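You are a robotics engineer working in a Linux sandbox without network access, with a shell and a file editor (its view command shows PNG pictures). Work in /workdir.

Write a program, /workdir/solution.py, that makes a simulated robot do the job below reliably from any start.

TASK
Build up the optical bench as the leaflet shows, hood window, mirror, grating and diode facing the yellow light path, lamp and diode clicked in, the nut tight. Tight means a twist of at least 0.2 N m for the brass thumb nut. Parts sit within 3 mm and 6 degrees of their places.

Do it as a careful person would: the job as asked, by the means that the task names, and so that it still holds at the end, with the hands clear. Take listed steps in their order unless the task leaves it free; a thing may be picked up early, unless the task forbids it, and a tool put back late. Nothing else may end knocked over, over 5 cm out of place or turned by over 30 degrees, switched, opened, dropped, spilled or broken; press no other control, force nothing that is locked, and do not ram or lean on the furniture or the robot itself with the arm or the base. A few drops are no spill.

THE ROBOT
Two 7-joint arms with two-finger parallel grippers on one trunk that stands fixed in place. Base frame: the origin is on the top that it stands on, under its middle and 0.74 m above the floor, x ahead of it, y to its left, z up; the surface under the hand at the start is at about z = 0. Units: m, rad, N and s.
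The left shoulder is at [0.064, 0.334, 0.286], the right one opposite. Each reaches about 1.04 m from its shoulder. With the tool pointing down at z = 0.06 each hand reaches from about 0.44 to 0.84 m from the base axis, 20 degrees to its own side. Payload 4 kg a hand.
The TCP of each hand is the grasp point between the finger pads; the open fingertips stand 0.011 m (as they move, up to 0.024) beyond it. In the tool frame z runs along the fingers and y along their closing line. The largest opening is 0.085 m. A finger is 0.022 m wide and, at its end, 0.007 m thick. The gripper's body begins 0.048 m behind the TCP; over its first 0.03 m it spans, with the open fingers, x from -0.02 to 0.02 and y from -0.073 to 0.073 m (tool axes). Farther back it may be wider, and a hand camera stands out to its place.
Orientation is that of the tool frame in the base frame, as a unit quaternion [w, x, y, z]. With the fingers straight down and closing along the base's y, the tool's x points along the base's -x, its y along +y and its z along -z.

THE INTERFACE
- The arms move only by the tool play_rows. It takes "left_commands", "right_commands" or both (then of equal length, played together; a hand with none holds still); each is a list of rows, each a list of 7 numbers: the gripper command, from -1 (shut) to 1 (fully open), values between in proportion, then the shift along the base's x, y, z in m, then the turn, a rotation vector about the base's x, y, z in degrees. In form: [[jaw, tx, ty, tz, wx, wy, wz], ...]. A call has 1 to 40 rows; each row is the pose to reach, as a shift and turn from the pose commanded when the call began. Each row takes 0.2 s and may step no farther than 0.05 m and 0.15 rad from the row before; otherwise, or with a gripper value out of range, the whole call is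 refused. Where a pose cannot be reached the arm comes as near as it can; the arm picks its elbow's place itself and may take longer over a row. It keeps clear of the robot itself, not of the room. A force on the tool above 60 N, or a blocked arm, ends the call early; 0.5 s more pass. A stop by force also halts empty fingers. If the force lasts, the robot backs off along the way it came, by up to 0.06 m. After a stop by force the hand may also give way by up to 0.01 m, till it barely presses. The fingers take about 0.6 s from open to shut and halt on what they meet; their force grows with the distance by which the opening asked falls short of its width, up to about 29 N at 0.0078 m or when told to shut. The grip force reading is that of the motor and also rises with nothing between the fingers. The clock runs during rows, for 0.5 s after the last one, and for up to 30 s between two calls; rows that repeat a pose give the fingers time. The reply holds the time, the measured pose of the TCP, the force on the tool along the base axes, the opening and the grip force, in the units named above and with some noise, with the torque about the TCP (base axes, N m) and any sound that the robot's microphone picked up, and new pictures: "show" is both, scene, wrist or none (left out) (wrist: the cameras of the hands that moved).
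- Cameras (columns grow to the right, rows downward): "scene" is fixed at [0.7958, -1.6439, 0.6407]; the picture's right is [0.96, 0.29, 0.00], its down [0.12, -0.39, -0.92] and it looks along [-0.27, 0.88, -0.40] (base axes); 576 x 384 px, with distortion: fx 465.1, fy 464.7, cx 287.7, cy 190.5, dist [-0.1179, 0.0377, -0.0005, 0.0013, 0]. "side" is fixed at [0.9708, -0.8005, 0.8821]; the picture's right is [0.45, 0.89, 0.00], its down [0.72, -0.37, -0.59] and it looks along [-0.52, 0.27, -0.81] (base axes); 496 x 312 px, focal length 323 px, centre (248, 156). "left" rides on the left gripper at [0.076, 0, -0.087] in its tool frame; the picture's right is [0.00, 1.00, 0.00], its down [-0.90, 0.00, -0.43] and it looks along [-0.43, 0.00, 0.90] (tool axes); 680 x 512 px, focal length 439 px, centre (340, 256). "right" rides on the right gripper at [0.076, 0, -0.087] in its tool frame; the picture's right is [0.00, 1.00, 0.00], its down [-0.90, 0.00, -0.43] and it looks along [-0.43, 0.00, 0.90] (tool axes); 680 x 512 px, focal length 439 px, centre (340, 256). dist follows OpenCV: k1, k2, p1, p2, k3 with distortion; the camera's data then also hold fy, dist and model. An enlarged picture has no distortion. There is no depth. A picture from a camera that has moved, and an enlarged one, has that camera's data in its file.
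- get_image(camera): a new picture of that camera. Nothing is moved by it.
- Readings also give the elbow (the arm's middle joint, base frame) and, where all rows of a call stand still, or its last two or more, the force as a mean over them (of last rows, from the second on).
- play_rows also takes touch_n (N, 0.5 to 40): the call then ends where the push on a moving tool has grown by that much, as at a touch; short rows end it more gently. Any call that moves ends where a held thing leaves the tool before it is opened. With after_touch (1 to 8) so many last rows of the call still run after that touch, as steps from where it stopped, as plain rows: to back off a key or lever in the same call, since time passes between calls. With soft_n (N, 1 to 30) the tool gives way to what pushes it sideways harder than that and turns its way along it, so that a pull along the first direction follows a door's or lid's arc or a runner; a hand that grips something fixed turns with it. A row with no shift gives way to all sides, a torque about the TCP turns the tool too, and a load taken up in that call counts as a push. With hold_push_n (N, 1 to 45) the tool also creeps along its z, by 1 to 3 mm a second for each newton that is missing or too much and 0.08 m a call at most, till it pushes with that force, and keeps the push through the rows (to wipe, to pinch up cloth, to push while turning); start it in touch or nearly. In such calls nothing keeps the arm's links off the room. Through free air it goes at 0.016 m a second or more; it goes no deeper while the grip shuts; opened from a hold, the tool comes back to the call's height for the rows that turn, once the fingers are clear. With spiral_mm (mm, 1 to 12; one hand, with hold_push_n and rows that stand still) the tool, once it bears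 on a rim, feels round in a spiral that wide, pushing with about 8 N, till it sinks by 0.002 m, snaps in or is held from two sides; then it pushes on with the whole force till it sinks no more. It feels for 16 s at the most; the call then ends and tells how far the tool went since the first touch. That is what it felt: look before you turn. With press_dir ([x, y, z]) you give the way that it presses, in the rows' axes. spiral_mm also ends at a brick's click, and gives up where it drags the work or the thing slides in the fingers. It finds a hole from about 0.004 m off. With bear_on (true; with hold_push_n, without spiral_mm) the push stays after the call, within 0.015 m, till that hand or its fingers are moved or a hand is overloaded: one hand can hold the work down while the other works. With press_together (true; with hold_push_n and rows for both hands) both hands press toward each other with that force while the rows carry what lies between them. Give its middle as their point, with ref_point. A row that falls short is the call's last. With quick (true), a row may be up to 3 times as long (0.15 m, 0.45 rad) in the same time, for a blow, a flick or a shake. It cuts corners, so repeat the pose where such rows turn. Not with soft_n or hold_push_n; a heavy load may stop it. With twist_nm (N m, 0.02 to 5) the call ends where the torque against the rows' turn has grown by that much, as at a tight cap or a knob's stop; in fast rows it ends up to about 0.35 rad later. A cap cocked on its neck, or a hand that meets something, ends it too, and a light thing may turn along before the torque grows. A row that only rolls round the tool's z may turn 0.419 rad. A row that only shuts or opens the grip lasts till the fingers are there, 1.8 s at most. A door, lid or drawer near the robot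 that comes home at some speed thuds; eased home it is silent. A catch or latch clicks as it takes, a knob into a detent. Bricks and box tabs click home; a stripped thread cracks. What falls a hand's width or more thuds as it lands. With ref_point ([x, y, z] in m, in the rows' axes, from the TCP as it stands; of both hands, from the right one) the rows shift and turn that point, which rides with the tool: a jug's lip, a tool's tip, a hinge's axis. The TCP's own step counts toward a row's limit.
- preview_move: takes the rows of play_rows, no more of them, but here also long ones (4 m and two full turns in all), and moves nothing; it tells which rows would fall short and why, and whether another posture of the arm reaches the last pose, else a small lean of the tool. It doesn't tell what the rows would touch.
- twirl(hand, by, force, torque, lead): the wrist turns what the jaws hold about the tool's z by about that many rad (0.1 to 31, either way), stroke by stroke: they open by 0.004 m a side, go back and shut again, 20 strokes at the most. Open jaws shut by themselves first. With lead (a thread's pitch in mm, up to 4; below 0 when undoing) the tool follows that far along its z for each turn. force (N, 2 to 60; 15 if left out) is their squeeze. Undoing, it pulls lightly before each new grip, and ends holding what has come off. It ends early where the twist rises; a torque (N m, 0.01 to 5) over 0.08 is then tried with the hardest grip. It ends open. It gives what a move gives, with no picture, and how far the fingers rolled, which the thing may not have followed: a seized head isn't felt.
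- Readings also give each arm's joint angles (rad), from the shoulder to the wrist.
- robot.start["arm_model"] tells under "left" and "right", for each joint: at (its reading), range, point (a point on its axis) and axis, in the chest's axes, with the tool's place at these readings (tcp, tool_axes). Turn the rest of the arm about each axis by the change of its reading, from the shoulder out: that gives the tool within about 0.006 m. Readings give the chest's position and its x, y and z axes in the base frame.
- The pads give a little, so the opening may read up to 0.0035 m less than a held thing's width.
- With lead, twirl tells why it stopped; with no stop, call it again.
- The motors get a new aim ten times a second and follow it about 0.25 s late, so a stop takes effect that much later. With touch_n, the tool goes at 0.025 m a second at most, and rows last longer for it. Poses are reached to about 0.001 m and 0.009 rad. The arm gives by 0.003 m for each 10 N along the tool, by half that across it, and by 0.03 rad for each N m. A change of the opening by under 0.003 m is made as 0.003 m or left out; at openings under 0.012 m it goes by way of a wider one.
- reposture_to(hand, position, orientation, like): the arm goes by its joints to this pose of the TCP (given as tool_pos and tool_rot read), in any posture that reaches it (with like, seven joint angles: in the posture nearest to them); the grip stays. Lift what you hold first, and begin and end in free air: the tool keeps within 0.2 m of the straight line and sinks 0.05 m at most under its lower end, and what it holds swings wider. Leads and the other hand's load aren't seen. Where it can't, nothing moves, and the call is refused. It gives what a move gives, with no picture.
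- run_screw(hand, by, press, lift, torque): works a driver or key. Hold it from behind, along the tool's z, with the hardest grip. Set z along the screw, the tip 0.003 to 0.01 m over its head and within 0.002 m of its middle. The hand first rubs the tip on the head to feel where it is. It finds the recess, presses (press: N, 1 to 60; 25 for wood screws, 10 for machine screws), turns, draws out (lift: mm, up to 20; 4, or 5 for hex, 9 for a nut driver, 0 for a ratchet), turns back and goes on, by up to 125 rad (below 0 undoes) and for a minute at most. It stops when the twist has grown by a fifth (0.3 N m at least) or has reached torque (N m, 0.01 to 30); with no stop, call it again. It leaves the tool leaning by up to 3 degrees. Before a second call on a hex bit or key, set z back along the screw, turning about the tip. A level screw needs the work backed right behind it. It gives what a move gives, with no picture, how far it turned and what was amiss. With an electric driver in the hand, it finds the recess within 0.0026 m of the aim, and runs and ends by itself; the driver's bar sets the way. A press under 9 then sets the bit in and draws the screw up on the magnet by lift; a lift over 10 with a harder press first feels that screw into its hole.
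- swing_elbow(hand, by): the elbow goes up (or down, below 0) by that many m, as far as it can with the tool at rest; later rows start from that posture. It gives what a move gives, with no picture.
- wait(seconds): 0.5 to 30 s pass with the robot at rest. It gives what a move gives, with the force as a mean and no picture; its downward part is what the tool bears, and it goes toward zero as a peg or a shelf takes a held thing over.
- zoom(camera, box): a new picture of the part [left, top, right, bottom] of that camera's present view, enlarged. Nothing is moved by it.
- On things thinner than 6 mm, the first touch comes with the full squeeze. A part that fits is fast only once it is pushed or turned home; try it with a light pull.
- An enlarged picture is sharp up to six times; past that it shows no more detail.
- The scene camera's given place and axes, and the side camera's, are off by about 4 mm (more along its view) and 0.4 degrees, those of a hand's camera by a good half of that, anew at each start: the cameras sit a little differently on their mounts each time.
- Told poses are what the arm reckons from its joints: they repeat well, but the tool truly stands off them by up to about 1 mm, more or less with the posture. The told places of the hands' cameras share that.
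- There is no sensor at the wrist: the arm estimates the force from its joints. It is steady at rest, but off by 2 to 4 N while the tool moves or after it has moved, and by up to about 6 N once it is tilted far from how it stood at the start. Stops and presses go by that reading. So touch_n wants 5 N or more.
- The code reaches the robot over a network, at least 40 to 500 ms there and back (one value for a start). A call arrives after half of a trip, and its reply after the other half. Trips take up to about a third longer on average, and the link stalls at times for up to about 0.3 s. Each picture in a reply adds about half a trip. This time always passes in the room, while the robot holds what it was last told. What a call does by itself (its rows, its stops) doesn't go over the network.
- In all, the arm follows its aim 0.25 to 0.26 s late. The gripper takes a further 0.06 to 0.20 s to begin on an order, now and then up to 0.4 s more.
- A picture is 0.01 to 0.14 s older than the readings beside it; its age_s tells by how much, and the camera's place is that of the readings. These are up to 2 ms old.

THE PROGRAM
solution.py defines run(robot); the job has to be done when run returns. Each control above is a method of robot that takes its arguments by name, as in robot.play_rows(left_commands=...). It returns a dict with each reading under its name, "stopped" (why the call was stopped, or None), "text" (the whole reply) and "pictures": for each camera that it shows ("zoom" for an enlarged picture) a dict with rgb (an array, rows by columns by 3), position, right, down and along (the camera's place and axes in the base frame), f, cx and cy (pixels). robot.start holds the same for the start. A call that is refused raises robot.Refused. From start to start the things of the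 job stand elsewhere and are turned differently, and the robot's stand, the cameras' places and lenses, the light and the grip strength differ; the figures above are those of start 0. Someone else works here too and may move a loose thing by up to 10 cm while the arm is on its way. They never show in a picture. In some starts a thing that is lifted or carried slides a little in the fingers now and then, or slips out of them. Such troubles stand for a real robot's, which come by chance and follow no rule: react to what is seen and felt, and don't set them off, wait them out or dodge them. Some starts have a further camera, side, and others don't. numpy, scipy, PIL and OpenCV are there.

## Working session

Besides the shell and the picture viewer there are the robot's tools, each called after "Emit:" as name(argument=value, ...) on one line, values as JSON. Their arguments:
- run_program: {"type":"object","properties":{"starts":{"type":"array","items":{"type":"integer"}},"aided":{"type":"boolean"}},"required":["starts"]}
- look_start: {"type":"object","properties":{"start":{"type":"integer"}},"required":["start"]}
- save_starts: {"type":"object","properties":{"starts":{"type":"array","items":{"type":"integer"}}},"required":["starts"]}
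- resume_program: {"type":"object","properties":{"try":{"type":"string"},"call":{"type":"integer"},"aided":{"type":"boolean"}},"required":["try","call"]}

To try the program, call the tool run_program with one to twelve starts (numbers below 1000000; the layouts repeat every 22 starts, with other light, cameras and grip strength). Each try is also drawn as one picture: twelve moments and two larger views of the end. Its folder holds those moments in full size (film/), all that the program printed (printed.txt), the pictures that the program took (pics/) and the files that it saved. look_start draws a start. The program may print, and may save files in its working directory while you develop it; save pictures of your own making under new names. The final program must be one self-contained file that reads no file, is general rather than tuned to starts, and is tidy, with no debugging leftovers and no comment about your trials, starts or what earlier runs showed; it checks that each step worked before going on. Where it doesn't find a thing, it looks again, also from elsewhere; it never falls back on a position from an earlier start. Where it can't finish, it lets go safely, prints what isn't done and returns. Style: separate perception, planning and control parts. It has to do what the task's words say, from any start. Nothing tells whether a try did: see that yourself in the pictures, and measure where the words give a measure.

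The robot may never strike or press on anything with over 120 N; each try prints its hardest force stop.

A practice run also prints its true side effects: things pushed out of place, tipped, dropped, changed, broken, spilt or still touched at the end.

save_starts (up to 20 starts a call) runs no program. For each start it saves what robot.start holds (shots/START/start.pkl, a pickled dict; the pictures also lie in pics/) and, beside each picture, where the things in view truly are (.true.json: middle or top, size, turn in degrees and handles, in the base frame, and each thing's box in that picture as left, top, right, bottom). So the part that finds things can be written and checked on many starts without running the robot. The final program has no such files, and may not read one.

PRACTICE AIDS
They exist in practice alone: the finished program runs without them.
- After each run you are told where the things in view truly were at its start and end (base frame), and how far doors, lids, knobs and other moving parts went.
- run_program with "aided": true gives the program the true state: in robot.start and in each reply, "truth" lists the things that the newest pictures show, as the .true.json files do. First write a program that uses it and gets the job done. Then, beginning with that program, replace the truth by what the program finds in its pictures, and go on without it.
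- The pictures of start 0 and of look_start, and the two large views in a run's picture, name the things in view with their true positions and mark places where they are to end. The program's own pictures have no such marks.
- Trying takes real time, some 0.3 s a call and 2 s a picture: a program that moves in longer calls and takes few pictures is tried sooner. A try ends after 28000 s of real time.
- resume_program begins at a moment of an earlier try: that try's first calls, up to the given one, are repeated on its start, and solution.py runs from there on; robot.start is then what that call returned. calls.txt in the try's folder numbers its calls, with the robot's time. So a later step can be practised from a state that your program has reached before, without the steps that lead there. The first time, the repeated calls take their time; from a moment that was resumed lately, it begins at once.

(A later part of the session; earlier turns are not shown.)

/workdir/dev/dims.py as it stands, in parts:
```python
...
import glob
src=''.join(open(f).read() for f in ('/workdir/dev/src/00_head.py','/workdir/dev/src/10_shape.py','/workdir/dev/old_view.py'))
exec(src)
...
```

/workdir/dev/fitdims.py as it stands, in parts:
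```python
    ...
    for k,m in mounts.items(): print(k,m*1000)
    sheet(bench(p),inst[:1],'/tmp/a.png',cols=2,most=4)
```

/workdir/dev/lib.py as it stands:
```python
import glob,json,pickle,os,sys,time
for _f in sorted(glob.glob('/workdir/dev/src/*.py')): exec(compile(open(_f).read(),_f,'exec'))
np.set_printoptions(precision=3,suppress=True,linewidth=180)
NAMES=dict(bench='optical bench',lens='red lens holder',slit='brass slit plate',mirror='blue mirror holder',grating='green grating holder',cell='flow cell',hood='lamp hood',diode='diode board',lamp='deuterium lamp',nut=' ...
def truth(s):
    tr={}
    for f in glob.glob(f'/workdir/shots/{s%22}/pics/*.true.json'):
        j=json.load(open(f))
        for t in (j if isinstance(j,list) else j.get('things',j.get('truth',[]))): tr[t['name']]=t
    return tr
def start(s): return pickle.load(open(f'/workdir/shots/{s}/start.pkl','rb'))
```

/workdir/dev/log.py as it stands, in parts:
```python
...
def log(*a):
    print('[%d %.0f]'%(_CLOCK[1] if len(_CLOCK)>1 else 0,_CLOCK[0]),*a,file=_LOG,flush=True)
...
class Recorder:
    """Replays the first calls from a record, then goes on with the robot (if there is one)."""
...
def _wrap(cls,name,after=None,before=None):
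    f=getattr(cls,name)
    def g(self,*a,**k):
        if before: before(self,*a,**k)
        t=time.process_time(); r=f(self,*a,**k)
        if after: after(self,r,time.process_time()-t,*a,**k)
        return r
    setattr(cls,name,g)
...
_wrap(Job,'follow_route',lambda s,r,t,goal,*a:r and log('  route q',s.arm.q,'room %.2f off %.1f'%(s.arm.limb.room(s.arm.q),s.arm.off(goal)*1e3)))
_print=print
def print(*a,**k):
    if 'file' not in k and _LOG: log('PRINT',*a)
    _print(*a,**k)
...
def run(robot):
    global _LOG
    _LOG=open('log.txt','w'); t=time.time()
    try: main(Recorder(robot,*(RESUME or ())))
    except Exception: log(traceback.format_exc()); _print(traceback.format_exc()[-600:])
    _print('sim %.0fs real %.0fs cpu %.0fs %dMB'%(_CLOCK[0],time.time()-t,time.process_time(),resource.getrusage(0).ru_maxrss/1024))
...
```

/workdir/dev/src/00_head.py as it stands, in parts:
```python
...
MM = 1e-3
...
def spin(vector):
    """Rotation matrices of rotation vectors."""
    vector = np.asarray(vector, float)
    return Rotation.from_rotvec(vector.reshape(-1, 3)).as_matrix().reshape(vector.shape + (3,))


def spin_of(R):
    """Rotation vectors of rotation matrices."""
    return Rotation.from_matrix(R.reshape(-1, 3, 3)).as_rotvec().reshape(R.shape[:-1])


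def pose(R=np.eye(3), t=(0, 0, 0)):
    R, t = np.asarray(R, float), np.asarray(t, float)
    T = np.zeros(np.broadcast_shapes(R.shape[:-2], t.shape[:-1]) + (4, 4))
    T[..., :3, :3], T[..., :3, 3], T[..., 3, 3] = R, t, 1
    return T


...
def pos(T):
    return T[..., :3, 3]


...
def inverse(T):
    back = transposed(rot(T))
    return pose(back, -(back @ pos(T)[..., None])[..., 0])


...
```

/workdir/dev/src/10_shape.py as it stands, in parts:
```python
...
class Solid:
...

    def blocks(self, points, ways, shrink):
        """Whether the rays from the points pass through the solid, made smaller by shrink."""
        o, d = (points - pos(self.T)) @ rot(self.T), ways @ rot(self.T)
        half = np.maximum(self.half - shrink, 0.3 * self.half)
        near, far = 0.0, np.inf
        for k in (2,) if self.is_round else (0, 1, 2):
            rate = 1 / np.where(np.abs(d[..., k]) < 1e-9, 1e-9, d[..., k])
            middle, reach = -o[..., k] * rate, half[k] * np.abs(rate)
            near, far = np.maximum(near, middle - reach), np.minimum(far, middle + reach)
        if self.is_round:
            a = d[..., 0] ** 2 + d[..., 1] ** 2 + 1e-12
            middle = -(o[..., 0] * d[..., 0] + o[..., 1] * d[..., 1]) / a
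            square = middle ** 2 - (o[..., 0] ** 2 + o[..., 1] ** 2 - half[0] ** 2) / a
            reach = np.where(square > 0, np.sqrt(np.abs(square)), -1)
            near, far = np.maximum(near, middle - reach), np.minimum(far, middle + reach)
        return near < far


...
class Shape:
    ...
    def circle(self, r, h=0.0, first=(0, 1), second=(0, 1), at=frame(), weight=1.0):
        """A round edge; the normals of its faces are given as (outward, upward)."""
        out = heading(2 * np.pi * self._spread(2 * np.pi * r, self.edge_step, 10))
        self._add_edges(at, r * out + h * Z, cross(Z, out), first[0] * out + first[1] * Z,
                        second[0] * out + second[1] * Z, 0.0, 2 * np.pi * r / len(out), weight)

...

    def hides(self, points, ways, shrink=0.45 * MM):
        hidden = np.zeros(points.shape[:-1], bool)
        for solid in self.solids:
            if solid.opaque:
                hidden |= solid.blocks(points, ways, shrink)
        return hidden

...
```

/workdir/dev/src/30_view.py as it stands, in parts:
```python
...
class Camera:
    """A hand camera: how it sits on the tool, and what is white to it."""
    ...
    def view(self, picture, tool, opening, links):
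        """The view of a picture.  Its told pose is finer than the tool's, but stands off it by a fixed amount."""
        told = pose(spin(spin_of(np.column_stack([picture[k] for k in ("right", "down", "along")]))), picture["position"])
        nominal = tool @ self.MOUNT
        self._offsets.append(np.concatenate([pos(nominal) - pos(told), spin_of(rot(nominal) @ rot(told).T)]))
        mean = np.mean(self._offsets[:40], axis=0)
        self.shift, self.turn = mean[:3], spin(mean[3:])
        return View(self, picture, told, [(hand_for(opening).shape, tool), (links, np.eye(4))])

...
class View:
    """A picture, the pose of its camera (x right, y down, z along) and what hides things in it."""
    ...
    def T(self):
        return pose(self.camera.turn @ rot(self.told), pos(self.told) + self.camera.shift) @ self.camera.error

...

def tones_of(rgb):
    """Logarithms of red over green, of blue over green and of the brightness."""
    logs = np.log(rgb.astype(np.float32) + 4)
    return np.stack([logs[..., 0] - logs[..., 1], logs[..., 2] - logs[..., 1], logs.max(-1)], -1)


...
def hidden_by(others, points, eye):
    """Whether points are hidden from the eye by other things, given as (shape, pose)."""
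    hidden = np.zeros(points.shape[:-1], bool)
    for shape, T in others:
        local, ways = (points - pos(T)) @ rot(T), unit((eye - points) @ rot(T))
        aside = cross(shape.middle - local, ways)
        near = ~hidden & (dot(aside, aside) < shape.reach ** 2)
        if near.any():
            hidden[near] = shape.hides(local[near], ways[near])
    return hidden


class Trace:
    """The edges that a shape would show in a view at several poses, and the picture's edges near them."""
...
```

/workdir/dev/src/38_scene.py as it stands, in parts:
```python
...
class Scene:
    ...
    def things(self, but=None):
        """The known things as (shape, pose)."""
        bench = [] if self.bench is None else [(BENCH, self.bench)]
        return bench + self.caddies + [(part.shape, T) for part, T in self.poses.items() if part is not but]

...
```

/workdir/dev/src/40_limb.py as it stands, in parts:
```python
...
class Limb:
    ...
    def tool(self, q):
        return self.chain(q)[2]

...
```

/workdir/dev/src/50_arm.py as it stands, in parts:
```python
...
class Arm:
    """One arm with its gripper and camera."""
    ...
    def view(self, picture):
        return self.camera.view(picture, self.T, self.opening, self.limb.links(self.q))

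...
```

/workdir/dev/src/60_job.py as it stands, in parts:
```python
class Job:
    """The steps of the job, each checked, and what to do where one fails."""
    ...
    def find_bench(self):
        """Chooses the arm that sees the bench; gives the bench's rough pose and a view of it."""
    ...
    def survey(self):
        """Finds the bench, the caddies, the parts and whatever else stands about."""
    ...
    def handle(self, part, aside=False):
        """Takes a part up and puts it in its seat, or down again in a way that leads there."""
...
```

Emit:
run_program(starts=[0,11,8,14])

```text
start 0: the program ran to its end; ended at 20 s after 6 calls; force stops 1, the hardest at 60 N; side effects: none; picture: runs/011_start0/film.png
truly, at the start (base frame, m): optical bench middle [0.436, -0.565, 0.031], turned -131.0 degrees; red lens holder middle [0.202, -0.372, 0.02], turned 30.0 degrees; brass slit plate middle [0.358, -0.349, 0.028], turned 37.0 degrees; blue mirror holder middle [0.639, -0.631, 0.028], turned -122.0 degrees; green grating holder middle [0.655, -0.697, 0.028], turned -136.0 degrees; flow cell middle [0.741, -0.692, 0.025], turned 47.0 degrees; lamp hood middle [0.289, -0.245, 0.041], turned 131.0 degrees; diode board middle [0.601, -0.595, 0.01], turned 131.0 degrees; deuterium lamp middle [0.369, -0.425, 0.012], turned -26.0 degrees; brass thumb nut middle [0.599, -0.729, 0.009], turned 22.0 degrees; scrap tray middle [0.395, -0.143, 0.011], turned -45.0 degrees; pump leaflet middle [0.422, 0.21, 0.133], turned -45.0 degrees; lamp caddy middle [0.306, -0.332, 0.009], turned -53.0 degrees; steel head block middle [0.16, 0.134, 0.023], turned -45.0 degrees; wash housing middle [0.197, 0.171, 0.015], turned -45.0 degrees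; clamp bar middle [0.126, 0.1, 0.013], turned -45.0 degrees
truly, at the end (base frame, m): optical bench middle [0.436, -0.565, 0.031], turned -131.0 degrees; red lens holder middle [0.202, -0.372, 0.02], turned 30.0 degrees; brass slit plate middle [0.358, -0.349, 0.028], turned 37.0 degrees; blue mirror holder middle [0.639, -0.631, 0.028], turned -122.0 degrees; green grating holder middle [0.655, -0.697, 0.028], turned -136.0 degrees; flow cell middle [0.741, -0.692, 0.025], turned 47.0 degrees; lamp hood middle [0.289, -0.245, 0.041], turned 131.0 degrees; diode board middle [0.601, -0.595, 0.01], turned 131.0 degrees; deuterium lamp middle [0.369, -0.425, 0.012], turned -26.0 degrees; brass thumb nut middle [0.599, -0.729, 0.009], turned 22.0 degrees; pump leaflet middle [0.422, 0.21, 0.133], turned -45.0 degrees
            ~~~~~~~~~~~~~~~^^^^^^^^^^^^^^^^^^^^^^^^^^^^^^^^^^^^^^
  File "solution.py", line 1919, in look_round
    if self.follow_route(T):
       ~~~~~~~~~~~~~~~~~^^^
  File "solution.py", line 2206, in g
    t=time.process_time(); r=f(self,*a,**k)
                             ~^^^^^^^^^^^^^
  File "solution.py", line 1897, in follow_route
    raise Trouble(f"a move fell short: {arm.stopped}")
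<run_path>.Trouble: a move fell short: stopped in row 18 (left hand): the force on the tool passed its limit at 60 N (the readings are from after the stop); the commanded pose is now the measured one

sim 20s real 41s cpu 1s 201MB

start 11: the program ran to its end; ended at 224 s after 112 calls; force stops 0; side effects: none; picture: runs/011_start11/film.png
truly, at the start (base frame, m): optical bench middle [0.485, -0.549, 0.031], turned -125.0 degrees; red lens holder middle [0.373, -0.307, 0.02], turned 166.0 degrees; brass slit plate middle [0.326, -0.345, 0.028], turned 51.0 degrees; blue mirror holder middle [0.75, -0.732, 0.02], turned 146.0 degrees; green grating holder middle [0.538, -0.657, 0.02], turned 141.0 degrees; flow cell middle [0.672, -0.676, 0.025], turned -45.0 degrees; lamp hood middle [0.304, -0.262, 0.033], turned -122.0 degrees; diode board middle [0.671, -0.594, 0.006], turned -90.0 degrees; deuterium lamp middle [0.243, -0.402, 0.019], turned -22.0 degrees; brass thumb nut middle [0.649, -0.812, 0.008], turned -137.0 degrees; scrap tray middle [0.395, -0.143, 0.011], turned -45.0 degrees; mirror caddy middle [0.642, -0.694, 0.009], turned -45.0 degrees; optics leaflet middle [0.651, -0.334, 0.133], turned -51.0 degrees; pump leaflet middle [0.422, 0.21, 0.133], turned -45.0 degrees; lamp caddy middle [0.271, -0.342, 0.009], turned -39.0 degrees; manifold lid middle [0.847, -0.581, 0.028], turned -135.0 degrees
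truly, at the end (base frame, m): optical bench middle [0.485, -0.549, 0.031], turned -125.0 degrees; red lens holder middle [0.527, -0.545, 0.035], turned 55.0 degrees; brass slit plate middle [0.501, -0.583, 0.035], turned -126.0 degrees; blue mirror holder middle [0.466, -0.63, 0.035], turned 100.0 degrees; green grating holder middle [0.417, -0.595, 0.035], turned 10.0 degrees; flow cell middle [0.672, -0.676, 0.025], turned -45.0 degrees; lamp hood middle [0.304, -0.262, 0.033], turned -122.0 degrees; diode board middle [0.671, -0.594, 0.006], turned -90.0 degrees; deuterium lamp middle [0.243, -0.402, 0.019], turned -22.0 degrees; brass thumb nut middle [0.649, -0.812, 0.008], turned -137.0 degrees; mirror caddy middle [0.642, -0.694, 0.009], turned -45.0 degrees; lamp caddy middle [0.271, -0.342, 0.009], turned -39.0 degrees; optics leaflet middle [0.651, -0.334, 0.133], turned -51.0 degrees; manifold lid middle [0.847, -0.581, 0.028], turned -135.0 degrees
['lens', 'slit', 'grating', 'mirror']
sim 224s real 576s cpu 26s 346MB

start 8: the program ran to its end; ended at 144 s after 66 calls; force stops 0; side effects: none; picture: runs/011_start8/film.png
truly, at the start (base frame, m): optical bench middle [0.484, -0.515, 0.031], turned -51.0 degrees; red lens holder middle [0.182, -0.342, 0.02], turned -80.0 degrees; brass slit plate middle [0.372, -0.317, 0.028], turned 38.0 degrees; blue mirror holder middle [0.705, -0.761, 0.01], turned 132.0 degrees; green grating holder middle [0.583, -0.665, 0.028], turned -138.0 degrees; flow cell middle [0.674, -0.664, 0.025], turned -48.0 degrees; lamp hood middle [0.3, -0.232, 0.041], turned -13.0 degrees; diode board middle [0.641, -0.582, 0.012], turned 38.0 degrees; deuterium lamp middle [0.265, -0.441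, 0.013], turned 44.0 degrees; brass thumb nut middle [0.686, -0.792, 0.008], turned 60.0 degrees; scrap tray middle [0.395, -0.143, 0.011], turned -45.0 degrees; optics leaflet middle [0.642, -0.348, 0.133], turned -45.0 degrees; pump leaflet middle [0.422, 0.21, 0.133], turned -45.0 degrees; lamp caddy middle [0.319, -0.301, 0.009], turned -52.0 degrees; mirror caddy middle [0.643, -0.681, 0.009], turned -48.0 degrees; steel head block middle [0.16, 0.134, 0.023], turned -45.0 degrees
truly, at the end (base frame, m): optical bench middle [0.484, -0.515, 0.031], turned -51.0 degrees; red lens holder middle [0.182, -0.342, 0.02], turned -80.0 degrees; brass slit plate middle [0.372, -0.317, 0.028], turned 38.0 degrees; blue mirror holder middle [0.705, -0.761, 0.01], turned 132.0 degrees; green grating holder middle [0.583, -0.665, 0.028], turned -138.0 degrees; flow cell middle [0.674, -0.664, 0.025], turned -48.0 degrees; lamp hood middle [0.3, -0.232, 0.041], turned -13.0 degrees; diode board middle [0.421, -0.484, 0.038], turned -52.0 degrees; deuterium lamp middle [0.265, -0.441, 0.013], turned 44.0 degrees; brass thumb nut middle [0.686, -0.792, 0.008], turned 60.0 degrees; lamp caddy middle [0.319, -0.301, 0.009], turned -52.0 degrees; optics leaflet middle [0.642, -0.348, 0.133], turned -45.0 degrees; mirror caddy middle [0.643, -0.681, 0.009], turned -48.0 degrees; scrap tray middle [0.395, -0.143, 0.011], turned -45.0 degrees; manifold lid middle [0.847, -0.581, 0.028], turned -135.0 degrees
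['diode']
sim 144s real 375s cpu 27s 353MB

start 14: the program ran to its end; ended at 150 s after 61 calls; force stops 0; side effects: none; picture: runs/011_start14/film.png
truly, at the start (base frame, m): optical bench middle [0.404, -0.554, 0.031], turned -120.0 degrees; red lens holder middle [0.361, -0.383, 0.028], turned -146.0 degrees; brass slit plate middle [0.365, -0.339, 0.028], turned 40.0 degrees; blue mirror holder middle [0.686, -0.794, 0.02], turned -39.0 degrees; green grating holder middle [0.531, -0.737, 0.01], turned -180.0 degrees; flow cell middle [0.724, -0.712, 0.025], turned 41.0 degrees; lamp hood middle [0.297, -0.24, 0.041], turned 137.0 degrees; diode board middle [0.695, -0.633, 0.01], turned 45.0 degrees; deuterium lamp middle [0.258, -0.403, 0.012], turned -92.0 degrees; brass thumb nut middle [0.601, -0.589, 0.008], turned 104.0 degrees; pump leaflet middle [0.422, 0.21, 0.133], turned -45.0 degrees; scrap tray middle [0.395, -0.143, 0.011], turned -45.0 degrees; mirror caddy middle [0.642, -0.694, 0.009], turned -45.0 degrees; steel head block middle [0.16, 0.134, 0.023], turned -45.0 degrees; wash housing middle [0.197, 0.171, 0.015], turned -45.0 degrees; optics leaflet middle [0.639, -0.349, 0.133], turned -41.0 degrees
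truly, at the end (base frame, m): optical bench middle [0.404, -0.554, 0.031], turned -120.0 degrees; red lens holder middle [0.361, -0.383, 0.028], turned -146.0 degrees; brass slit plate middle [0.365, -0.339, 0.028], turned 40.0 degrees; blue mirror holder middle [0.686, -0.794, 0.02], turned -39.0 degrees; green grating holder middle [0.531, -0.737, 0.01], turned -180.0 degrees; flow cell middle [0.373, -0.543, 0.032], turned -120.0 degrees; lamp hood middle [0.297, -0.24, 0.041], turned 137.0 degrees; diode board middle [0.695, -0.633, 0.01], turned 45.0 degrees; deuterium lamp middle [0.258, -0.403, 0.012], turned -92.0 degrees; brass thumb nut middle [0.381, -0.508, 0.023], turned 112.0 degrees; lamp caddy middle [0.311, -0.325, 0.009], turned -50.0 degrees; optics leaflet middle [0.639, -0.349, 0.133], turned -41.0 degrees; mirror caddy middle [0.642, -0.694, 0.009], turned -45.0 degrees; scrap tray middle [0.395, -0.143, 0.011], turned -45.0 degrees
['cell']
sim 150s real 378s cpu 19s 338MB
```

```bash
cd /workdir/runs; head -8 011_start0/log.txt; grep -v 'route q\|find' 011_start8/log.txt | cut -c1-260; grep -v 'route q\|find' 011_start14/log.txt | cut -c1-260
```

```text
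[0 0] 0 /workdir/runs/011_start0
[2 4]   reposture [-0.43 -0.1   0.    1.05  0.    1.75 -2.67] [-0.36 -0.1   0.05  1.04  0.02  1.76 -2.68]
[6 20] Traceback (most recent call last):
  File "solution.py", line 2249, in run
    try: main(Recorder(robot,*(RESUME or ())))
         ~~~~^^^^^^^^^^^^^^^^^^^^^^^^^^^^^^^^^
  File "solution.py", line 2260, in main
    job=Job(robot); job.survey()
[0 0] 8 /workdir/runs/011_start8
[2 5]   reposture [ 0.82 -0.1   0.    1.05  0.    1.75  2.34] [ 0.78 -0.1  -0.03  1.04 -0.01  1.75  2.34]
[24 54] grasp diode w14 sp9 cost 4.4 tilt 41/38 0.0s
[26 80]  follow diode True m1.80 [-0.4 -0.3  0.5] 1.6deg low 0.1 
[26 80] grasp diode w14 sp9 cost 4.0 tilt 40/38 0.0s
[28 84]   move {'touch_n': 10} off [ 0.2 -0.1 -0.5] F [ 0.8 -1.6 -0.9] w23.3 
[29 87]   move {'touch_n': 8} off [ 0.5  0.2 -0.1] F [ 0.6 -1.1  2.2] w23.3 
[30 88]   grip 0.0 -> 14.1 F [ 1.  -0.8  1.3]
[32 90]  held diode m1.18 [-0.6 -0.2  0.9] rot [-0.3  0.4 -0.1]
[32 90] place diode ('seat', 'tilt 38') 0.0s
[34 95]  held diode m0.98 [-0.3 -0.   0.5] rot [ 0.  0. -0.]
[34 95]  bench True s0.74 [ 0.5 -0.3 -0. ] 0.04deg z-0.1
[35 97]   move {'touch_n': 10} off [ 0.5  0.8 -0.1] F [-1.1  1.8  1.8] w14.1 
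[36 97]  held diode m0.99 [-0.1 -0.1  0.4] rot [-0.1  0.2 -0.1]
[36 97]  bench True s0.69 [-0.1  0.4 -0.1] -0.00deg z-0.3
[38 101]   move {'touch_n': 8} off [-0.5  0.1  1.3] F [-1.7  1.8  4.5] w14.1 
[39 103]   move {'touch_n': 8} off [ 1.6 -1.3  5.4] F [-1.6 -0.1  4.5] w14.1 stopped in row 9 (right hand): the force on the tool changed by as much as was asked; the commanded pose now lies on the row's line, as far along as the tool got
[40 105]   move {'touch_n': 8} off [ 0.8 -0.6  5.3] F [-1.9 -0.3  5.4] w14.1 stopped in row 9 (right hand): the force on the tool changed by as much as was asked; the commanded pose now lies on the row's line, as far along as the tool got
[41 108]   move {'touch_n': 8} off [ 0.5 -0.7  4.4] F [-1.7  0.1 13.1] w14.1 
[43 111]   grip 23.0 -> 22.9 F [0.4 0.1 1.5]
[45 113]  bench True s0.74 [-0.1 -0.6  0.1] 0.02deg z-0.1
[45 113]  follow diode True m1.32 [-0.5 -0.1  2.6] 12.3deg low 14.9 misfit 2.7 12.7
[45 113] grasp diode w30 sp9 cost 1.3 tilt 5/8 0.0s
[47 117]  follow diode True m0.95 [-0.3  0.6  0.2] 6.1deg low 15.5 misfit 2.3 6.6
[47 117] grasp diode w30 sp9 cost 0.9 tilt 1/8 0.0s
[49 121]   move {'touch_n': 10} off [0.1 0.2 0.2] F [-0.1 -0.5  0.5] w38.9 
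[50 124]   move {'touch_n': 8} off [-0.4  0.2 -0.3] F [ 0.6 -1.   1.5] w38.9 
[51 125]   grip 0.0 -> 30.0 F [0.8 0.2 1.5]
[53 127]  held diode m1.31 [-3.  -0.   0.9] rot [ 0.  -6.  -0.1]
[53 127] place diode ('seat', 'tilt 2') 0.0s
[55 129]  held diode m1.26 [ 0.4 -0.4 -0.6] rot [ 0.  -0.3 -0.1]
[55 129]  bench True s0.76 [-0.   0.2  0.2] -0.23deg z0.0
[56 131]   move {'touch_n': 10} off [0.4 0.1 0. ] F [-0.3  0.2  1. ] w30.0 
[57 131]  held diode m1.24 [-0.2  0.3  0.3] rot [0.2 0.3 0.2]
[57 131]  bench True s0.75 [ 0.1 -0.1 -0.1] 0.08deg z-0.0
[59 134]   move {'touch_n': 8} off [-0.1 -0.1  0.8] F [ 0.7 -0.2  3.2] w30.0 
[60 136]   move {'touch_n': 8} off [0.1 0.1 6. ] F [ 1.  -0.5  0.7] w30.0 stopped in row 5 (right hand): the force on the tool changed by as much as was asked; the commanded pose now lies on the row's line, as far along as the tool got
[61 138]   move {'touch_n': 8} off [0. 0. 6.] F [ 1.2 -0.1  0.4] w30.0 stopped in row 6 (right hand): the force on the tool changed by as much as was asked; the commanded pose now lies on the row's line, as far along as the tool got
[62 140]   move {'touch_n': 8} off [0.  0.1 6. ] F [ 1.  -0.1  0.5] w30.0 stopped in row 7 (right hand): the force on the tool changed by as much as was asked; the commanded pose now lies on the row's line, as far along as the tool got
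[64 142]   grip 39.0 -> 38.9 F [-0.1 -0.3  0.6]
[66 144]  bench True s0.80 [-0.2  0.3 -0. ] 0.04deg z-0.0
[66 144]  follow diode True m1.12 [ 0.1 -0.5  0.9] 0.8deg low 16.1 misfit 1.3 0.7
[66 144] PRINT ['diode']
[0 0] 14 /workdir/runs/011_start14
[2 4]   reposture [ 0.83 -0.1   0.    1.05  0.    1.75  2.37] [ 0.82 -0.1  -0.01  1.05 -0.    1.75  2.37]
[26 65] grasp cell w30 sp9 cost 3.4 tilt 37/38 0.0s
[28 84]  follow cell True m0.75 [-0.2  0.2 -0. ] 0.1deg low 8.0 
[28 84] grasp cell w30 sp9 cost 2.9 tilt 37/38 0.0s
[30 88]   move {'touch_n': 10} off [0.5 0.3 0.2] F [0.1 1.3 0.5] w39.6 
[31 91]   move {'touch_n': 8} off [-0.  -0.5 -0.1] F [ 0.6  0.1 -0.6] w39.6 
[32 93]   grip 0.0 -> 29.6 F [ 0.8  0.  -0.3]
[34 95]  held cell m0.96 [-0.3  0.2  0. ] rot [-0.1  0.2  0.3]
[34 95] place cell ('seat', 'tilt 38') 0.0s
[37 105]  held cell m0.98 [ 1.  -0.4  1.5] rot [-0.5  2.7 -0.3]
[37 105]  bench True s0.81 [-0.5  0.3  0.1] -0.03deg z-0.2
[38 106]   move {'touch_n': 10} off [ 0.6 -0.1 -0. ] F [ 0.5 -0.6 -0.6] w29.6 
[39 106]  held cell m0.95 [-0.4  0.4  0.7] rot [0.4 0.1 0.4]
[39 106]  bench True s0.82 [-0.2 -0.  -0.1] 0.05deg z-0.3
[41 116]   move {'touch_n': 8} off [-0.6  0.1  0.6] F [-0.3 -0.6  1. ] w29.6 
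[42 117]   grip 39.0 -> 39.2 F [-0.1 -1.2  1.8]
[44 120]  bench True s0.79 [ 0.2 -0.1 -0. ] -0.02deg z-0.3
[44 120]  follow cell True m0.92 [ 1.  -0.7 -0.3] 0.6deg low 14.4 misfit 0.7 0.5
[44 120] grasp nut w25 sp9 cost 1.5 tilt 0/0 0.0s
[46 124]  follow nut True m1.52 [-0.2  0.2 -0. ] 0.0deg low 0.0 
[46 124] grasp nut w25 sp9 cost 1.1 tilt 0/0 0.0s
[48 128]   move {'touch_n': 10} off [-0.1  1.1  0. ] F [ 0.3 -0.1  1.1] w34.4 
[49 132]   move {'touch_n': 8} off [ 0.5 -0.2 -0.6] F [ 0.6 -0.3  1.3] w34.4 
[50 133]   grip 0.0 -> 26.0 F [0.7 0.3 1.2]
[52 135]  held nut m1.33 [-1.5  0.1  1.9] rot [-0.4  1.   0.4]
[52 135] place nut ('seat', 'tilt 1') 0.0s
[54 140]  held nut m1.34 [-1.1 -0.2  1.7] rot [ 0.  -5.5  0. ]
[54 140]  bench True s0.77 [ 0.1 -0.   0.2] -0.03deg z-0.2
[55 142]   move {'touch_n': 10} off [0.2 0.2 0.6] F [ 1.8 -0.4  1.6] w26.0 
[56 142]  held nut m1.30 [-0.4 -0.   0.6] rot [ 0.1  0.1 -0. ]
[56 142]  bench True s0.78 [ 0.2 -0.1 -0.1] 0.02deg z-0.3
[58 146]   move {'touch_n': 8} off [ 0.3  0.3 10.4] F [ 0.8 -0.1  1.7] w26.0 stopped in row 8 (right hand): the force on the tool changed by as much as was asked; the commanded pose now lies on the row's line, as far along as the tool got
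[59 147]   grip 34.1 -> 34.8 F [ 1.  -0.3  1.3]
[61 150]  bench True s0.83 [-0.  -0.1  0.1] 0.01deg z-0.1
[61 150]  follow nut False m-0.03 [0. 0. 0.] 0.0deg low 58.7 misfit 9.9 0.1
[61 150] PRINT ['cell']
```

```bash
cd /workdir/runs; cut -c1-150 011_start11/log.txt | sed 's/touch_n//; s/ stopped in row.*/ STOP/' | head -75
```

```text
[0 0] 11 /workdir/runs/011_start11
[2 4]   reposture [ 0.81 -0.1   0.    1.05  0.    1.75  2.35] [ 0.77 -0.1  -0.03  1.05  0.    1.75  2.35]
[4 9]   route q [-0.92  0.39  0.7   1.41 -0.48  1.64 -1.76] room 0.35 off 1.2
[8 23]   route q [-0.1   0.2  -0.25  1.53  0.14  1.46  2.06] room 0.53 off 1.6
[10 27]   route q [-0.15  0.74 -0.03  0.66  0.06  1.72  1.23] room 0.27 off 1.0
[12 33]   route q [-0.03  0.54  0.49  1.09 -0.12  1.62 -0.96] room 0.37 off 1.0
[14 37]   route q [ 0.08 -0.56  0.38  2.2   0.59  1.14 -0.18] room 0.30 off 1.3
[16 41]   route q [ 0.23  0.74  0.11  0.67 -0.06  1.76 -0.26] room 0.23 off 1.0
[18 45]   route q [-0.44  0.55  0.38  1.09 -0.37  1.25 -0.46] room 0.75 off 1.0
[20 49]   route q [-0.11 -0.25  0.27  1.95  0.03  1.42 -1.76] room 0.55 off 1.2
[22 54]   route q [-0.85  0.8   0.64  0.63 -0.44  1.8  -0.93] room 0.19 off 1.4
[24 59]   route q [-0.52  0.68  0.33  0.84  0.04  1.54  0.75] room 0.45 off 1.5
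[25 59] find lens (array([ 372.9, -306.1,   20. ]), array([0., 0., 1.])) 0.7s
[25 59] find mirror (array([ 750.1, -731.2,   20. ]), array([0., 0., 1.])) 0.6s
[25 59] find grating (array([ 538.5, -656.8,   20. ]), array([-0.,  0.,  1.])) 0.8s
[25 59] find diode (array([ 671.1, -593.8,    5. ]), array([ 0.99, -0.03, -0.11])) 0.7s
[25 59] find slit (array([ 326.2, -344.5,   28. ]), array([-0., -0.,  1.])) 0.9s
[25 59] find nut (array([ 649.3, -812. ,    6.5]), array([ 0.06, -0.01,  1.  ])) 0.6s
[25 59] find hood (array([ 303.1, -261.7,   33. ]), array([-0., -0.,  1.])) 1.8s
[25 59] find cell (array([ 672.5, -675.7,   24.2]), array([0.05, 0.  , 1.  ])) 1.9s
[25 59] find lamp (array([ 242.1, -401.6,   19. ]), array([ 1.  , -0.07, -0.02])) 0.7s
[25 59] grasp lens w30 sp9 cost 1.0 tilt 8/8 0.0s
[26 78]   route q [ 0.17  0.43  0.17  2.09 -0.15  0.76 -0.13] room 0.41 off 1.6
[27 78]  follow lens True m1.55 [-0.2 -0.6  0. ] 0.0deg low 0.0 
[27 78] grasp lens w30 sp9 cost 0.5 tilt 7/8 0.0s
[29 82]   move {'': 10} off [0.4 0.3 0.2] F [ 0.8 -0.1  0.8] w39.6 
[30 85]   move {'': 8} off [-0.9  0.1 -0.1] F [-0.1 -0.4  0.9] w39.6 
[31 86]   grip 0.0 -> 30.0 F [-0.1 -0.6  1.2]
[33 88]  held lens m1.59 [-0.3 -0.1  1.8] rot [0.  1.3 0.2]
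[33 88] place lens ('seat', 'tilt 9') 0.0s
[34 94]   route q [-0.17  0.78  0.59  1.61 -0.69  0.97 -1.13] room 0.82 off 1.1
[35 94]  held lens m1.52 [-0.   0.6 -0.8] rot [ 0.3 -0.1  0.2]
[35 94]  bench True s0.84 [-0.4 -0.2  0.4] -0.06deg z0.2
[36 96]   move {'': 10} off [ 0.1 -0.   0.1] F [-0.8 -0.9 -0.2] w30.0 
[37 96]  held lens m1.52 [ 0.3 -0.2  0.1] rot [-0.2 -0.1 -0.5]
[37 96]  bench True s0.84 [ 0.1 -0.2 -0.2] -0.01deg z-0.0
[39 100]   move {'': 8} off [-0.2  0.5 -0.4] F [ 0.4  1.  -0.9] w30.0 
[40 101]   grip 39.0 -> 38.9 F [-1.2  0.2 -0.4]
[42 103]  bench True s0.82 [-0.1  0.1 -0.1] 0.00deg z-0.1
[42 103]  follow lens True m1.39 [ 0.  -0.5  0.6] 0.4deg low 14.5 misfit 0.4 0.2
[42 103] grasp slit w32 sp9 cost 1.3 tilt 8/8 0.0s
[44 113]   route q [ 0.05  0.31 -0.04  2.26  0.18  0.67  0.68] room 0.24 off 1.4
[45 113]  follow slit True m1.45 [-0.3 -0.5  0. ] 1.6deg low 8.0 
[45 113] grasp slit w32 sp9 cost 0.8 tilt 8/8 0.0s
[47 117]   move {'': 10} off [ 0.3 -0.3 -0. ] F [-1.   0.4  1.1] w42.2 
[48 120]   move {'': 8} off [-1.3  0.2  0.2] F [ 0.2 -0.3  0.3] w42.2 
[49 121]   grip 0.0 -> 31.8 F [-0.2  0.4  0.3]
[51 123]  held slit m1.67 [-1.8  0.1  2.4] rot [0.6 1.2 0.1]
[51 123] place slit ('seat', 'tilt 9') 0.0s
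[53 132]   route q [-0.27  0.78  0.6   1.61 -0.68  0.99 -1.04] room 0.84 off 0.8
[54 132]  held slit m1.64 [ 0.1  0.3 -0.3] rot [-0.2 -0.2  0.1]
[54 132]  bench True s0.82 [0.1 0.1 0. ] 0.01deg z-0.1
[55 134]   move {'': 10} off [-0.4  0.4 -0.5] F [ 0.8 -0.4 -0.4] w31.8 
[56 134]  held slit m1.69 [ 0.5 -0.2 -0.7] rot [-0.3  0.  -0.3]
[56 134]  bench True s0.82 [-0.1 -0.2  0.1] 0.05deg z0.0
[58 138]   move {'': 8} off [0.4 0.7 0.5] F [ 0.2 -0.3 -0.2] w31.8 
[59 139]   grip 41.0 -> 41.1 F [-0.1 -0.6  0.5]
[61 141]  bench True s0.84 [ 0.2 -0.2 -0.2] -0.05deg z-0.2
[61 141]  follow slit True m1.40 [ 0.1 -0.8 -0.7] 0.2deg low 14.2 misfit 0.8 0.2
[61 141] grasp mirror w34 sp9 cost 1.4 tilt 15/15 0.0s
[62 146]   route q [-0.43  1.15  0.35  0.62 -0.34  1.15  0.06] room 0.32 off 1.9
[63 146]  follow mirror True m0.92 [-0.4 -0.7 -0. ] 0.7deg low 0.0 
[63 146] grasp mirror w34 sp9 cost 0.9 tilt 15/15 0.0s
[65 150]   move {'': 10} off [-0.2 -0.6  0.3] F [-0.6  0.5  0.4] w44.0 
[66 153]   move {'': 8} off [-0.4  0.2 -0.4] F [-1.5 -0.3  1.7] w44.0 
[67 155]   grip 0.0 -> 34.0 F [-1.5 -0.1  1.7]
[69 157]  held mirror m1.25 [0.1 0.5 1.2] rot [0.2 0.5 0.1]
[69 157] place mirror ('seat', 'tilt 15') 0.0s
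[70 161]   route q [-0.08  0.7   0.64  1.84 -0.4   0.56 -0.51] room 0.41 off 1.1
[71 161]  held mirror m1.17 [-0.6 -0.   0.1] rot [ 0.2 -0.1  0.1]
[71 161]  bench True s0.82 [-0.3  0.1  0.1] -0.02deg z-0.1
[72 163]   move {'': 10} off [0.1 0.1 0.3] F [-0.6  0.  -0.3] w34.0 
[73 163]  held mirror m1.16 [-0.1 -0.1 -0. ] rot [0.  0.2 0.1]
[73 163]  bench True s0.78 [-0.1 -0.1  0. ] 0.02deg z-0.1
[75 167]   move {'': 8} off [-0.3 -0.1  0.4] F [-0.4  0.   0.4] w34.0 
```

```bash
cd /workdir; cat runs/011_start0/calls.txt | cut -c1-200; export OMP_NUM_THREADS=1 OPENBLAS_NUM_THREADS=1; cat > /tmp/u7.py <<'E'
exec(open('/workdir/dev/lib.py').read())
class R: pass
for s in range(22):
    r=R(); r.start=start(s); out=[]
    for side in ('left','right'):
        a=Arm(r,side); sh,B=find_bench(a.first_view); out.append('%s %.2f %s'%(side,sh,None if B is None else pos(B)[:2].round(2)))
    print(s,out)
E
python3 /tmp/u7.py
```

```text
1 1.7 s play_rows
2 4.0 s reposture_to
3 5.7 s play_rows
4 10.7 s play_rows
5 15.5 s play_rows
6 19.6 s play_rows
0 ['left 0.00 None', 'right 0.00 None']
1 ['left 0.04 [ 0.73 -0.21]', 'right 0.58 [ 0.46 -0.66]']
2 ['left 0.00 None', 'right 0.52 [ 0.49 -0.58]']
3 ['left 0.00 None', 'right 0.53 [ 0.45 -0.54]']
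4 ['left 0.00 None', 'right 0.55 [ 0.44 -0.55]']
5 ['left 0.00 None', 'right 0.47 [ 0.42 -0.57]']
6 ['left 0.00 None', 'right 0.45 [ 0.48 -0.53]']
7 ['left 0.00 None', 'right 0.41 [ 0.48 -0.62]']
8 ['left 0.00 None', 'right 0.53 [ 0.49 -0.51]']
9 ['left 0.00 None', 'right 0.55 [ 0.49 -0.64]']
10 ['left 0.00 None', 'right 0.49 [ 0.54 -0.6 ]']
11 ['left 0.00 None', 'right 0.53 [ 0.49 -0.55]']
12 ['left 0.00 None', 'right 0.58 [ 0.46 -0.56]']
13 ['left 0.07 [0.49 0.28]', 'right 0.00 None']
14 ['left 0.00 None', 'right 0.52 [ 0.4  -0.55]']
15 ['left 0.07 [0.38 0.28]', 'right 0.11 [ 0.2  -0.41]']
16 ['left 0.50 [0.43 0.57]', 'right 0.00 None']
17 ['left 0.05 [ 0.67 -0.26]', 'right 0.29 [ 0.45 -0.6 ]']
18 ['left 0.00 None', 'right 0.50 [ 0.55 -0.61]']
19 ['left 0.02 [ 0.66 -0.06]', 'right 0.51 [ 0.46 -0.54]']
20 ['left 0.00 None', 'right 0.51 [ 0.44 -0.62]']
21 ['left 0.00 None', 'right 0.51 [ 0.46 -0.57]']
```

View /workdir/runs/011_start0/film.png

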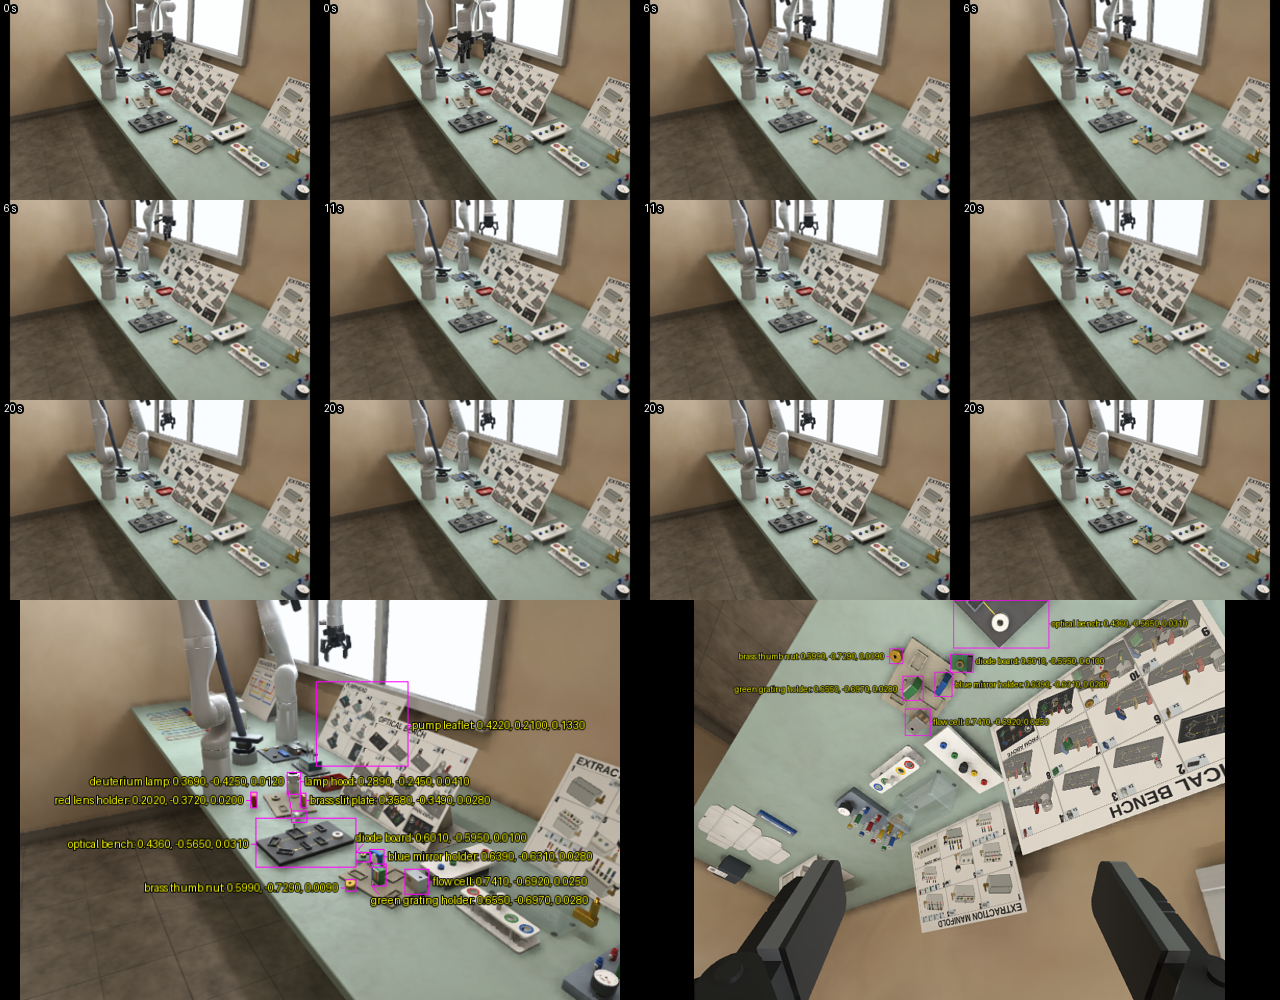

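```bash
cd /workdir; python3 - <<'E'
p='dev/src/10_shape.py'; s=open(p).read()
s=s.replace('''    def blocks(self, points, ways, shrink):
        """Whether the rays from the points pass through the solid, made smaller by shrink."""''','''    def blocks(self, points, ways, lengths, shrink):
        """Whether rays of these lengths from the points pass through the solid, made smaller by shrink."""''')
s=s.replace("near, far = 0.0, np.inf","near, far = 0.0, lengths")
s=s.replace("def hides(self, points, ways, shrink=0.45 * MM):","def hides(self, points, ways, lengths=np.inf):").replace("solid.blocks(points, ways, shrink)","solid.blocks(points, ways, lengths, 0.45 * MM)")
open(p,'w').write(s)
p='dev/src/30_view.py'; s=open(p).read()
s=s.replace("hidden[near] = shape.hides(local[near], ways[near])","hidden[near] = shape.hides(local[near], ways[near], np.linalg.norm(eye - points[near], axis=-1))")
s=s.replace('''        told = pose(spin(spin_of(np.column_stack([picture[k] for k in ("right", "down", "along")]))), picture["position"])
        nominal = tool @ self.MOUNT''','''        told, nominal = told_pose(picture), tool @ self.MOUNT''')
s=s.replace('''def tones_of(rgb):''','''def told_pose(picture):
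    return pose(spin(spin_of(np.column_stack([picture[k] for k in ("right", "down", "along")]))), picture["position"])


def fixed_view(picture):
    """The view of a fixed camera, freed of its distortion."""
    K = np.array([[picture["f"], 0, picture["cx"]], [0, picture["f"], picture["cy"]], [0, 0, 1]])
    rgb = cv2.undistort(np.ascontiguousarray(picture["rgb"]), K, np.array(picture.get("dist", [0.0] * 5), float))
    return View(Camera(picture), {**picture, "rgb": rgb}, told_pose(picture), [])


def tones_of(rgb):''')
open(p,'w').write(s)
E
export OMP_NUM_THREADS=1 OPENBLAS_NUM_THREADS=1; cat > /tmp/u7.py <<'E'
exec(open('/workdir/dev/lib.py').read())
class R: pass
for s in range(22):
    r=R(); r.start=start(s); out=[]; tb=np.array(truth(s)['optical bench']['centre'][:2])
    vs=[Arm(r,side).first_view for side in ('left','right')]+[fixed_view(p) for k,p in r.start['pictures'].items() if k in('scene','side')]
    for v in vs:
        sh,B=find_bench(v); out.append('%.2f %s'%(sh,None if B is None else '%.0f'%(1e3*np.linalg.norm(pos(B)[:2]-tb))))
    v=vs[2]; print(s,out,list(r.start['pictures']),pos(v.T).round(2),(pos(v.T)-v.T[:3,2]*v.T[2,3]/v.T[2,2]).round(2)[:2],tb.round(2))
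E
python3 /tmp/u7.py
```

```text
0 ['0.00 None', '0.54 3', '0.16 34', '0.27 2'] ['scene', 'right', 'left', 'side'] [ 0.8  -1.64  0.64] [ 0.37 -0.25] [ 0.44 -0.56]
1 ['0.04 524', '0.62 1', '0.22 14', '0.13 23'] ['scene', 'right', 'left', 'side'] [ 0.21 -2.06  1.08] [ 0.53 -0.35] [ 0.45 -0.66]
2 ['0.00 None', '0.54 2', '0.14 54', '0.31 7'] ['scene', 'right', 'left', 'side'] [ 0.92 -1.71  0.4 ] [ 0.43 -0.25] [ 0.49 -0.59]
3 ['0.00 None', '0.51 3', '0.28 9', '0.32 5'] ['scene', 'right', 'left', 'side'] [ 0.91 -1.08  0.79] [ 0.36 -0.46] [ 0.46 -0.55]
4 ['0.00 None', '0.55 2', '0.14 43', '0.29 3'] ['scene', 'right', 'left', 'side'] [ 0.68 -2.38  1.36] [ 0.4 -0.3] [ 0.44 -0.55]
5 ['0.00 None', '0.61 2', '0.33 9', '0.19 36'] ['scene', 'right', 'left', 'side'] [ 1.01 -0.59  0.91] [ 0.42 -0.5 ] [ 0.42 -0.57]
6 ['0.00 None', '0.54 1', '0.29 8', '0.26 6'] ['scene', 'right', 'left', 'side'] [ 0.98 -0.43  1.36] [ 0.48 -0.38] [ 0.48 -0.53]
7 ['0.00 None', '0.53 1', '0.20 24', '0.29 5'] ['scene', 'right', 'left', 'side'] [ 1.01 -2.39  1.35] [ 0.49 -0.48] [ 0.48 -0.62]
8 ['0.04 318', '0.55 4', '0.17 22', '0.31 2'] ['scene', 'right', 'left', 'side'] [ 0.78 -2.04  0.69] [ 0.38 -0.19] [ 0.48 -0.52]
9 ['0.00 None', '0.61 3', '0.14 40', '0.22 16'] ['scene', 'right', 'left', 'side'] [ 0.79 -1.78  0.63] [ 0.45 -0.37] [ 0.5  -0.65]
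10 ['0.00 None', '0.61 2', '0.20 38', '0.19 12'] ['scene', 'right', 'left', 'side'] [ 0.86 -1.77  0.63] [ 0.47 -0.35] [ 0.54 -0.6 ]
11 ['0.00 None', '0.56 4', '0.14 13', '0.33 8'] ['scene', 'right', 'left', 'side'] [ 0.54 -0.33  1.08] [ 0.43 -0.61] [ 0.48 -0.55]
12 ['0.00 None', '0.58 1', '0.28 2', '0.20 6'] ['scene', 'right', 'left', 'side'] [ 0.91 -1.16  0.7 ] [ 0.35 -0.47] [ 0.46 -0.56]
13 ['0.59 1', '0.00 None', '0.33 7', '0.27 3'] ['scene', 'right', 'left', 'side'] [0.22 0.79 1.07] [0.53 0.52] [0.46 0.53]
14 ['0.00 None', '0.52 3', '0.17 60', '0.31 6'] ['scene', 'right', 'left', 'side'] [ 1.12 -2.42  1.07] [ 0.3  -0.19] [ 0.4  -0.55]
15 ['0.07 690', '0.11 24', '0.13 38', '0.11 657'] ['scene', 'right', 'left', 'side'] [ 0.33 -1.08  0.73] [ 0.06 -0.38] [ 0.2  -0.39]
16 ['0.52 2', '0.00 None', '0.24 8', '0.34 5'] ['scene', 'right', 'left', 'side'] [0.59 0.46 1.1 ] [0.33 0.59] [0.43 0.57]
17 ['0.05 400', '0.58 3', '0.22 31', '0.24 5'] ['scene', 'right', 'left', 'side'] [ 0.89 -1.85  1.16] [ 0.31 -0.28] [ 0.45 -0.59]
18 ['0.03 397', '0.50 1', '0.19 30', '0.32 6'] ['scene', 'right', 'left', 'side'] [ 0.88 -2.15  0.7 ] [ 0.43 -0.3 ] [ 0.55 -0.61]
19 ['0.02 520', '0.52 3', '0.28 7', '0.27 8'] ['scene', 'right', 'left', 'side'] [ 0.88 -0.6   1.4 ] [ 0.44 -0.42] [ 0.46 -0.55]
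20 ['0.00 None', '0.49 3', '0.18 20', '0.18 21'] ['scene', 'right', 'left', 'side'] [ 1.01 -1.71  0.55] [ 0.31 -0.28] [ 0.45 -0.62]
21 ['0.00 None', '0.53 3', '0.15 45', '0.20 1'] ['scene', 'right', 'left', 'side'] [ 0.92 -1.67  0.6 ] [ 0.33 -0.31] [ 0.46 -0.56]
```

```bash
cd /workdir; python3 - <<'E'
p='dev/log.py'; s=open(p).read()
s=s.replace("_print=print\n","""def _overlay(name,view,things,others=()):
    im=cv2.resize(view.rgb,None,fx=1.5,fy=1.5,interpolation=cv2.INTER_CUBIC)
    for shape,T in things:
        t=Trace(shape,T[None],view,.5*MM,others)
        for p,s in zip((t.uv+.5)*1.5-.5,t.support): cv2.circle(im,(int(p[0]*4),int(p[1]*4)),7,(0,255,0) if s>.3 else (255,160,0) if s>.12 else (255,0,0),-1,cv2.LINE_AA,2)
    os.makedirs('dbg',exist_ok=True); cv2.imwrite('dbg/%03d_%s.jpg'%(_CLOCK[1],name),im[...,::-1])
VIEWS={}
_wrap(Scene,'follow',lambda s,r,t,part,views:_overlay('follow',views[0],[(part.shape,s.poses[part])],s.things(part)))
_wrap(Scene,'follow_held',lambda s,r,t,part,tool,grip,view:_overlay('held',view,[(part.shape,tool@inverse(grip if r is None else r))]))
_print=print
""")
open(p,'w').write(s)
E
cat > dev/replay.py <<'E'
# usage: exec, then job=replay(run_dir,upto,main)
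exec(open('/workdir/dev/lib.py').read()); exec(open('/workdir/dev/log.py').read())
def replay(run,upto,body=lambda job:job.run(),keep=False):
    global _LOG
    os.makedirs('/tmp/rp',exist_ok=True); os.chdir('/tmp/rp'); _LOG=open('log.txt','w')
    job=Job(Recorder(None,f'/workdir/runs/{run}/record.pkl',upto))
    try: body(job)
    except Ended as e: _print('ended:',e)
    return job
def tile(imgs,cols,width,out='/tmp/a.png'):
    h=int(width*imgs[0].shape[0]/imgs[0].shape[1])
    ims=[cv2.resize(np.ascontiguousarray(i),(width,h),interpolation=cv2.INTER_AREA) for i in imgs]
    while len(ims)%cols: ims.append(np.zeros_like(ims[0]))
    cv2.imwrite(out,np.vstack([np.hstack(ims[i:i+cols]) for i in range(0,len(ims),cols)]))
E
cat > dev/show.py <<'E'
import sys,cv2,numpy as np,glob
cols,width=int(sys.argv[1]),int(sys.argv[2]); ims=[]
for f in sys.argv[3:]:
    i=cv2.imread(f); i=cv2.resize(i,(width,int(width*.753)),interpolation=cv2.INTER_AREA); cv2.putText(i,f.split('/')[-1][:-4],(4,16),0,.55,(255,0,255),2); ims.append(i)
while len(ims)%cols: ims.append(np.zeros_like(ims[0]))
cv2.imwrite('/tmp/a.png',np.vstack([np.hstack(ims[i:i+cols]) for i in range(0,len(ims),cols)]))
E
export OMP_NUM_THREADS=1 OPENBLAS_NUM_THREADS=1; cat > /tmp/u8.py <<'E'
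exec(open('/workdir/dev/replay.py').read())
def body(job):
    job.survey(); job.handle(CELL); job.handle(NUT)
replay('011_start14',999,body)
E
python3 /tmp/u8.py; ls /tmp/rp/dbg; cd /tmp/rp/dbg; python3 /workdir/dev/show.py 3 520 $(ls | tail -6)
```

```text
Traceback (most recent call last):
  File "/tmp/u8.py", line 4, in <module>
    replay('011_start14',999,body)
    ~~~~~~^^^^^^^^^^^^^^^^^^^^^^^^
  File "<string>", line 7, in replay
  File "/tmp/u8.py", line 3, in body
    job.survey(); job.handle(CELL); job.handle(NUT)
    ~~~~~~~~~~^^
  File "/workdir/dev/src/60_job.py", line 94, in survey
    views = [first] + self.look_round(centre, 0.48, 10, (0.335, 0.345))
                      ~~~~~~~~~~~~~~~^^^^^^^^^^^^^^^^^^^^^^^^^^^^^^^^^^
  File "/workdir/dev/src/60_job.py", line 65, in look_round
    if self.follow_route(T):
       ~~~~~~~~~~~~~~~~~^^^
  File "<string>", line 48, in g
  File "/workdir/dev/src/60_job.py", line 43, in follow_route
    raise Trouble(f"a move fell short: {arm.stopped}")
Trouble: a move fell short: None
ls: cannot access '/tmp/rp/dbg': No such file or directory
bash: cd: /tmp/rp/dbg: No such file or directory
Traceback (most recent call last):
  File "/workdir/dev/show.py", line 4, in <module>
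    i=cv2.imread(f); i=cv2.resize(i,(width,int(width*.753)),interpolation=cv2.INTER_AREA); cv2.putText(i,f.split('/')[-1][:-4],(4,16),0,.55,(255,0,255),2); ims.append(i)
                       ~~~~~~~~~~^^^^^^^^^^^^^^^^^^^^^^^^^^^^^^^^^^^^^^^^^^^^^^^^^^^^^^^^
cv2.error: OpenCV(4.12.0) /io/opencv/modules/imgproc/src/resize.cpp:4208: error: (-215:Assertion failed) !ssize.empty() in function 'resize'
```

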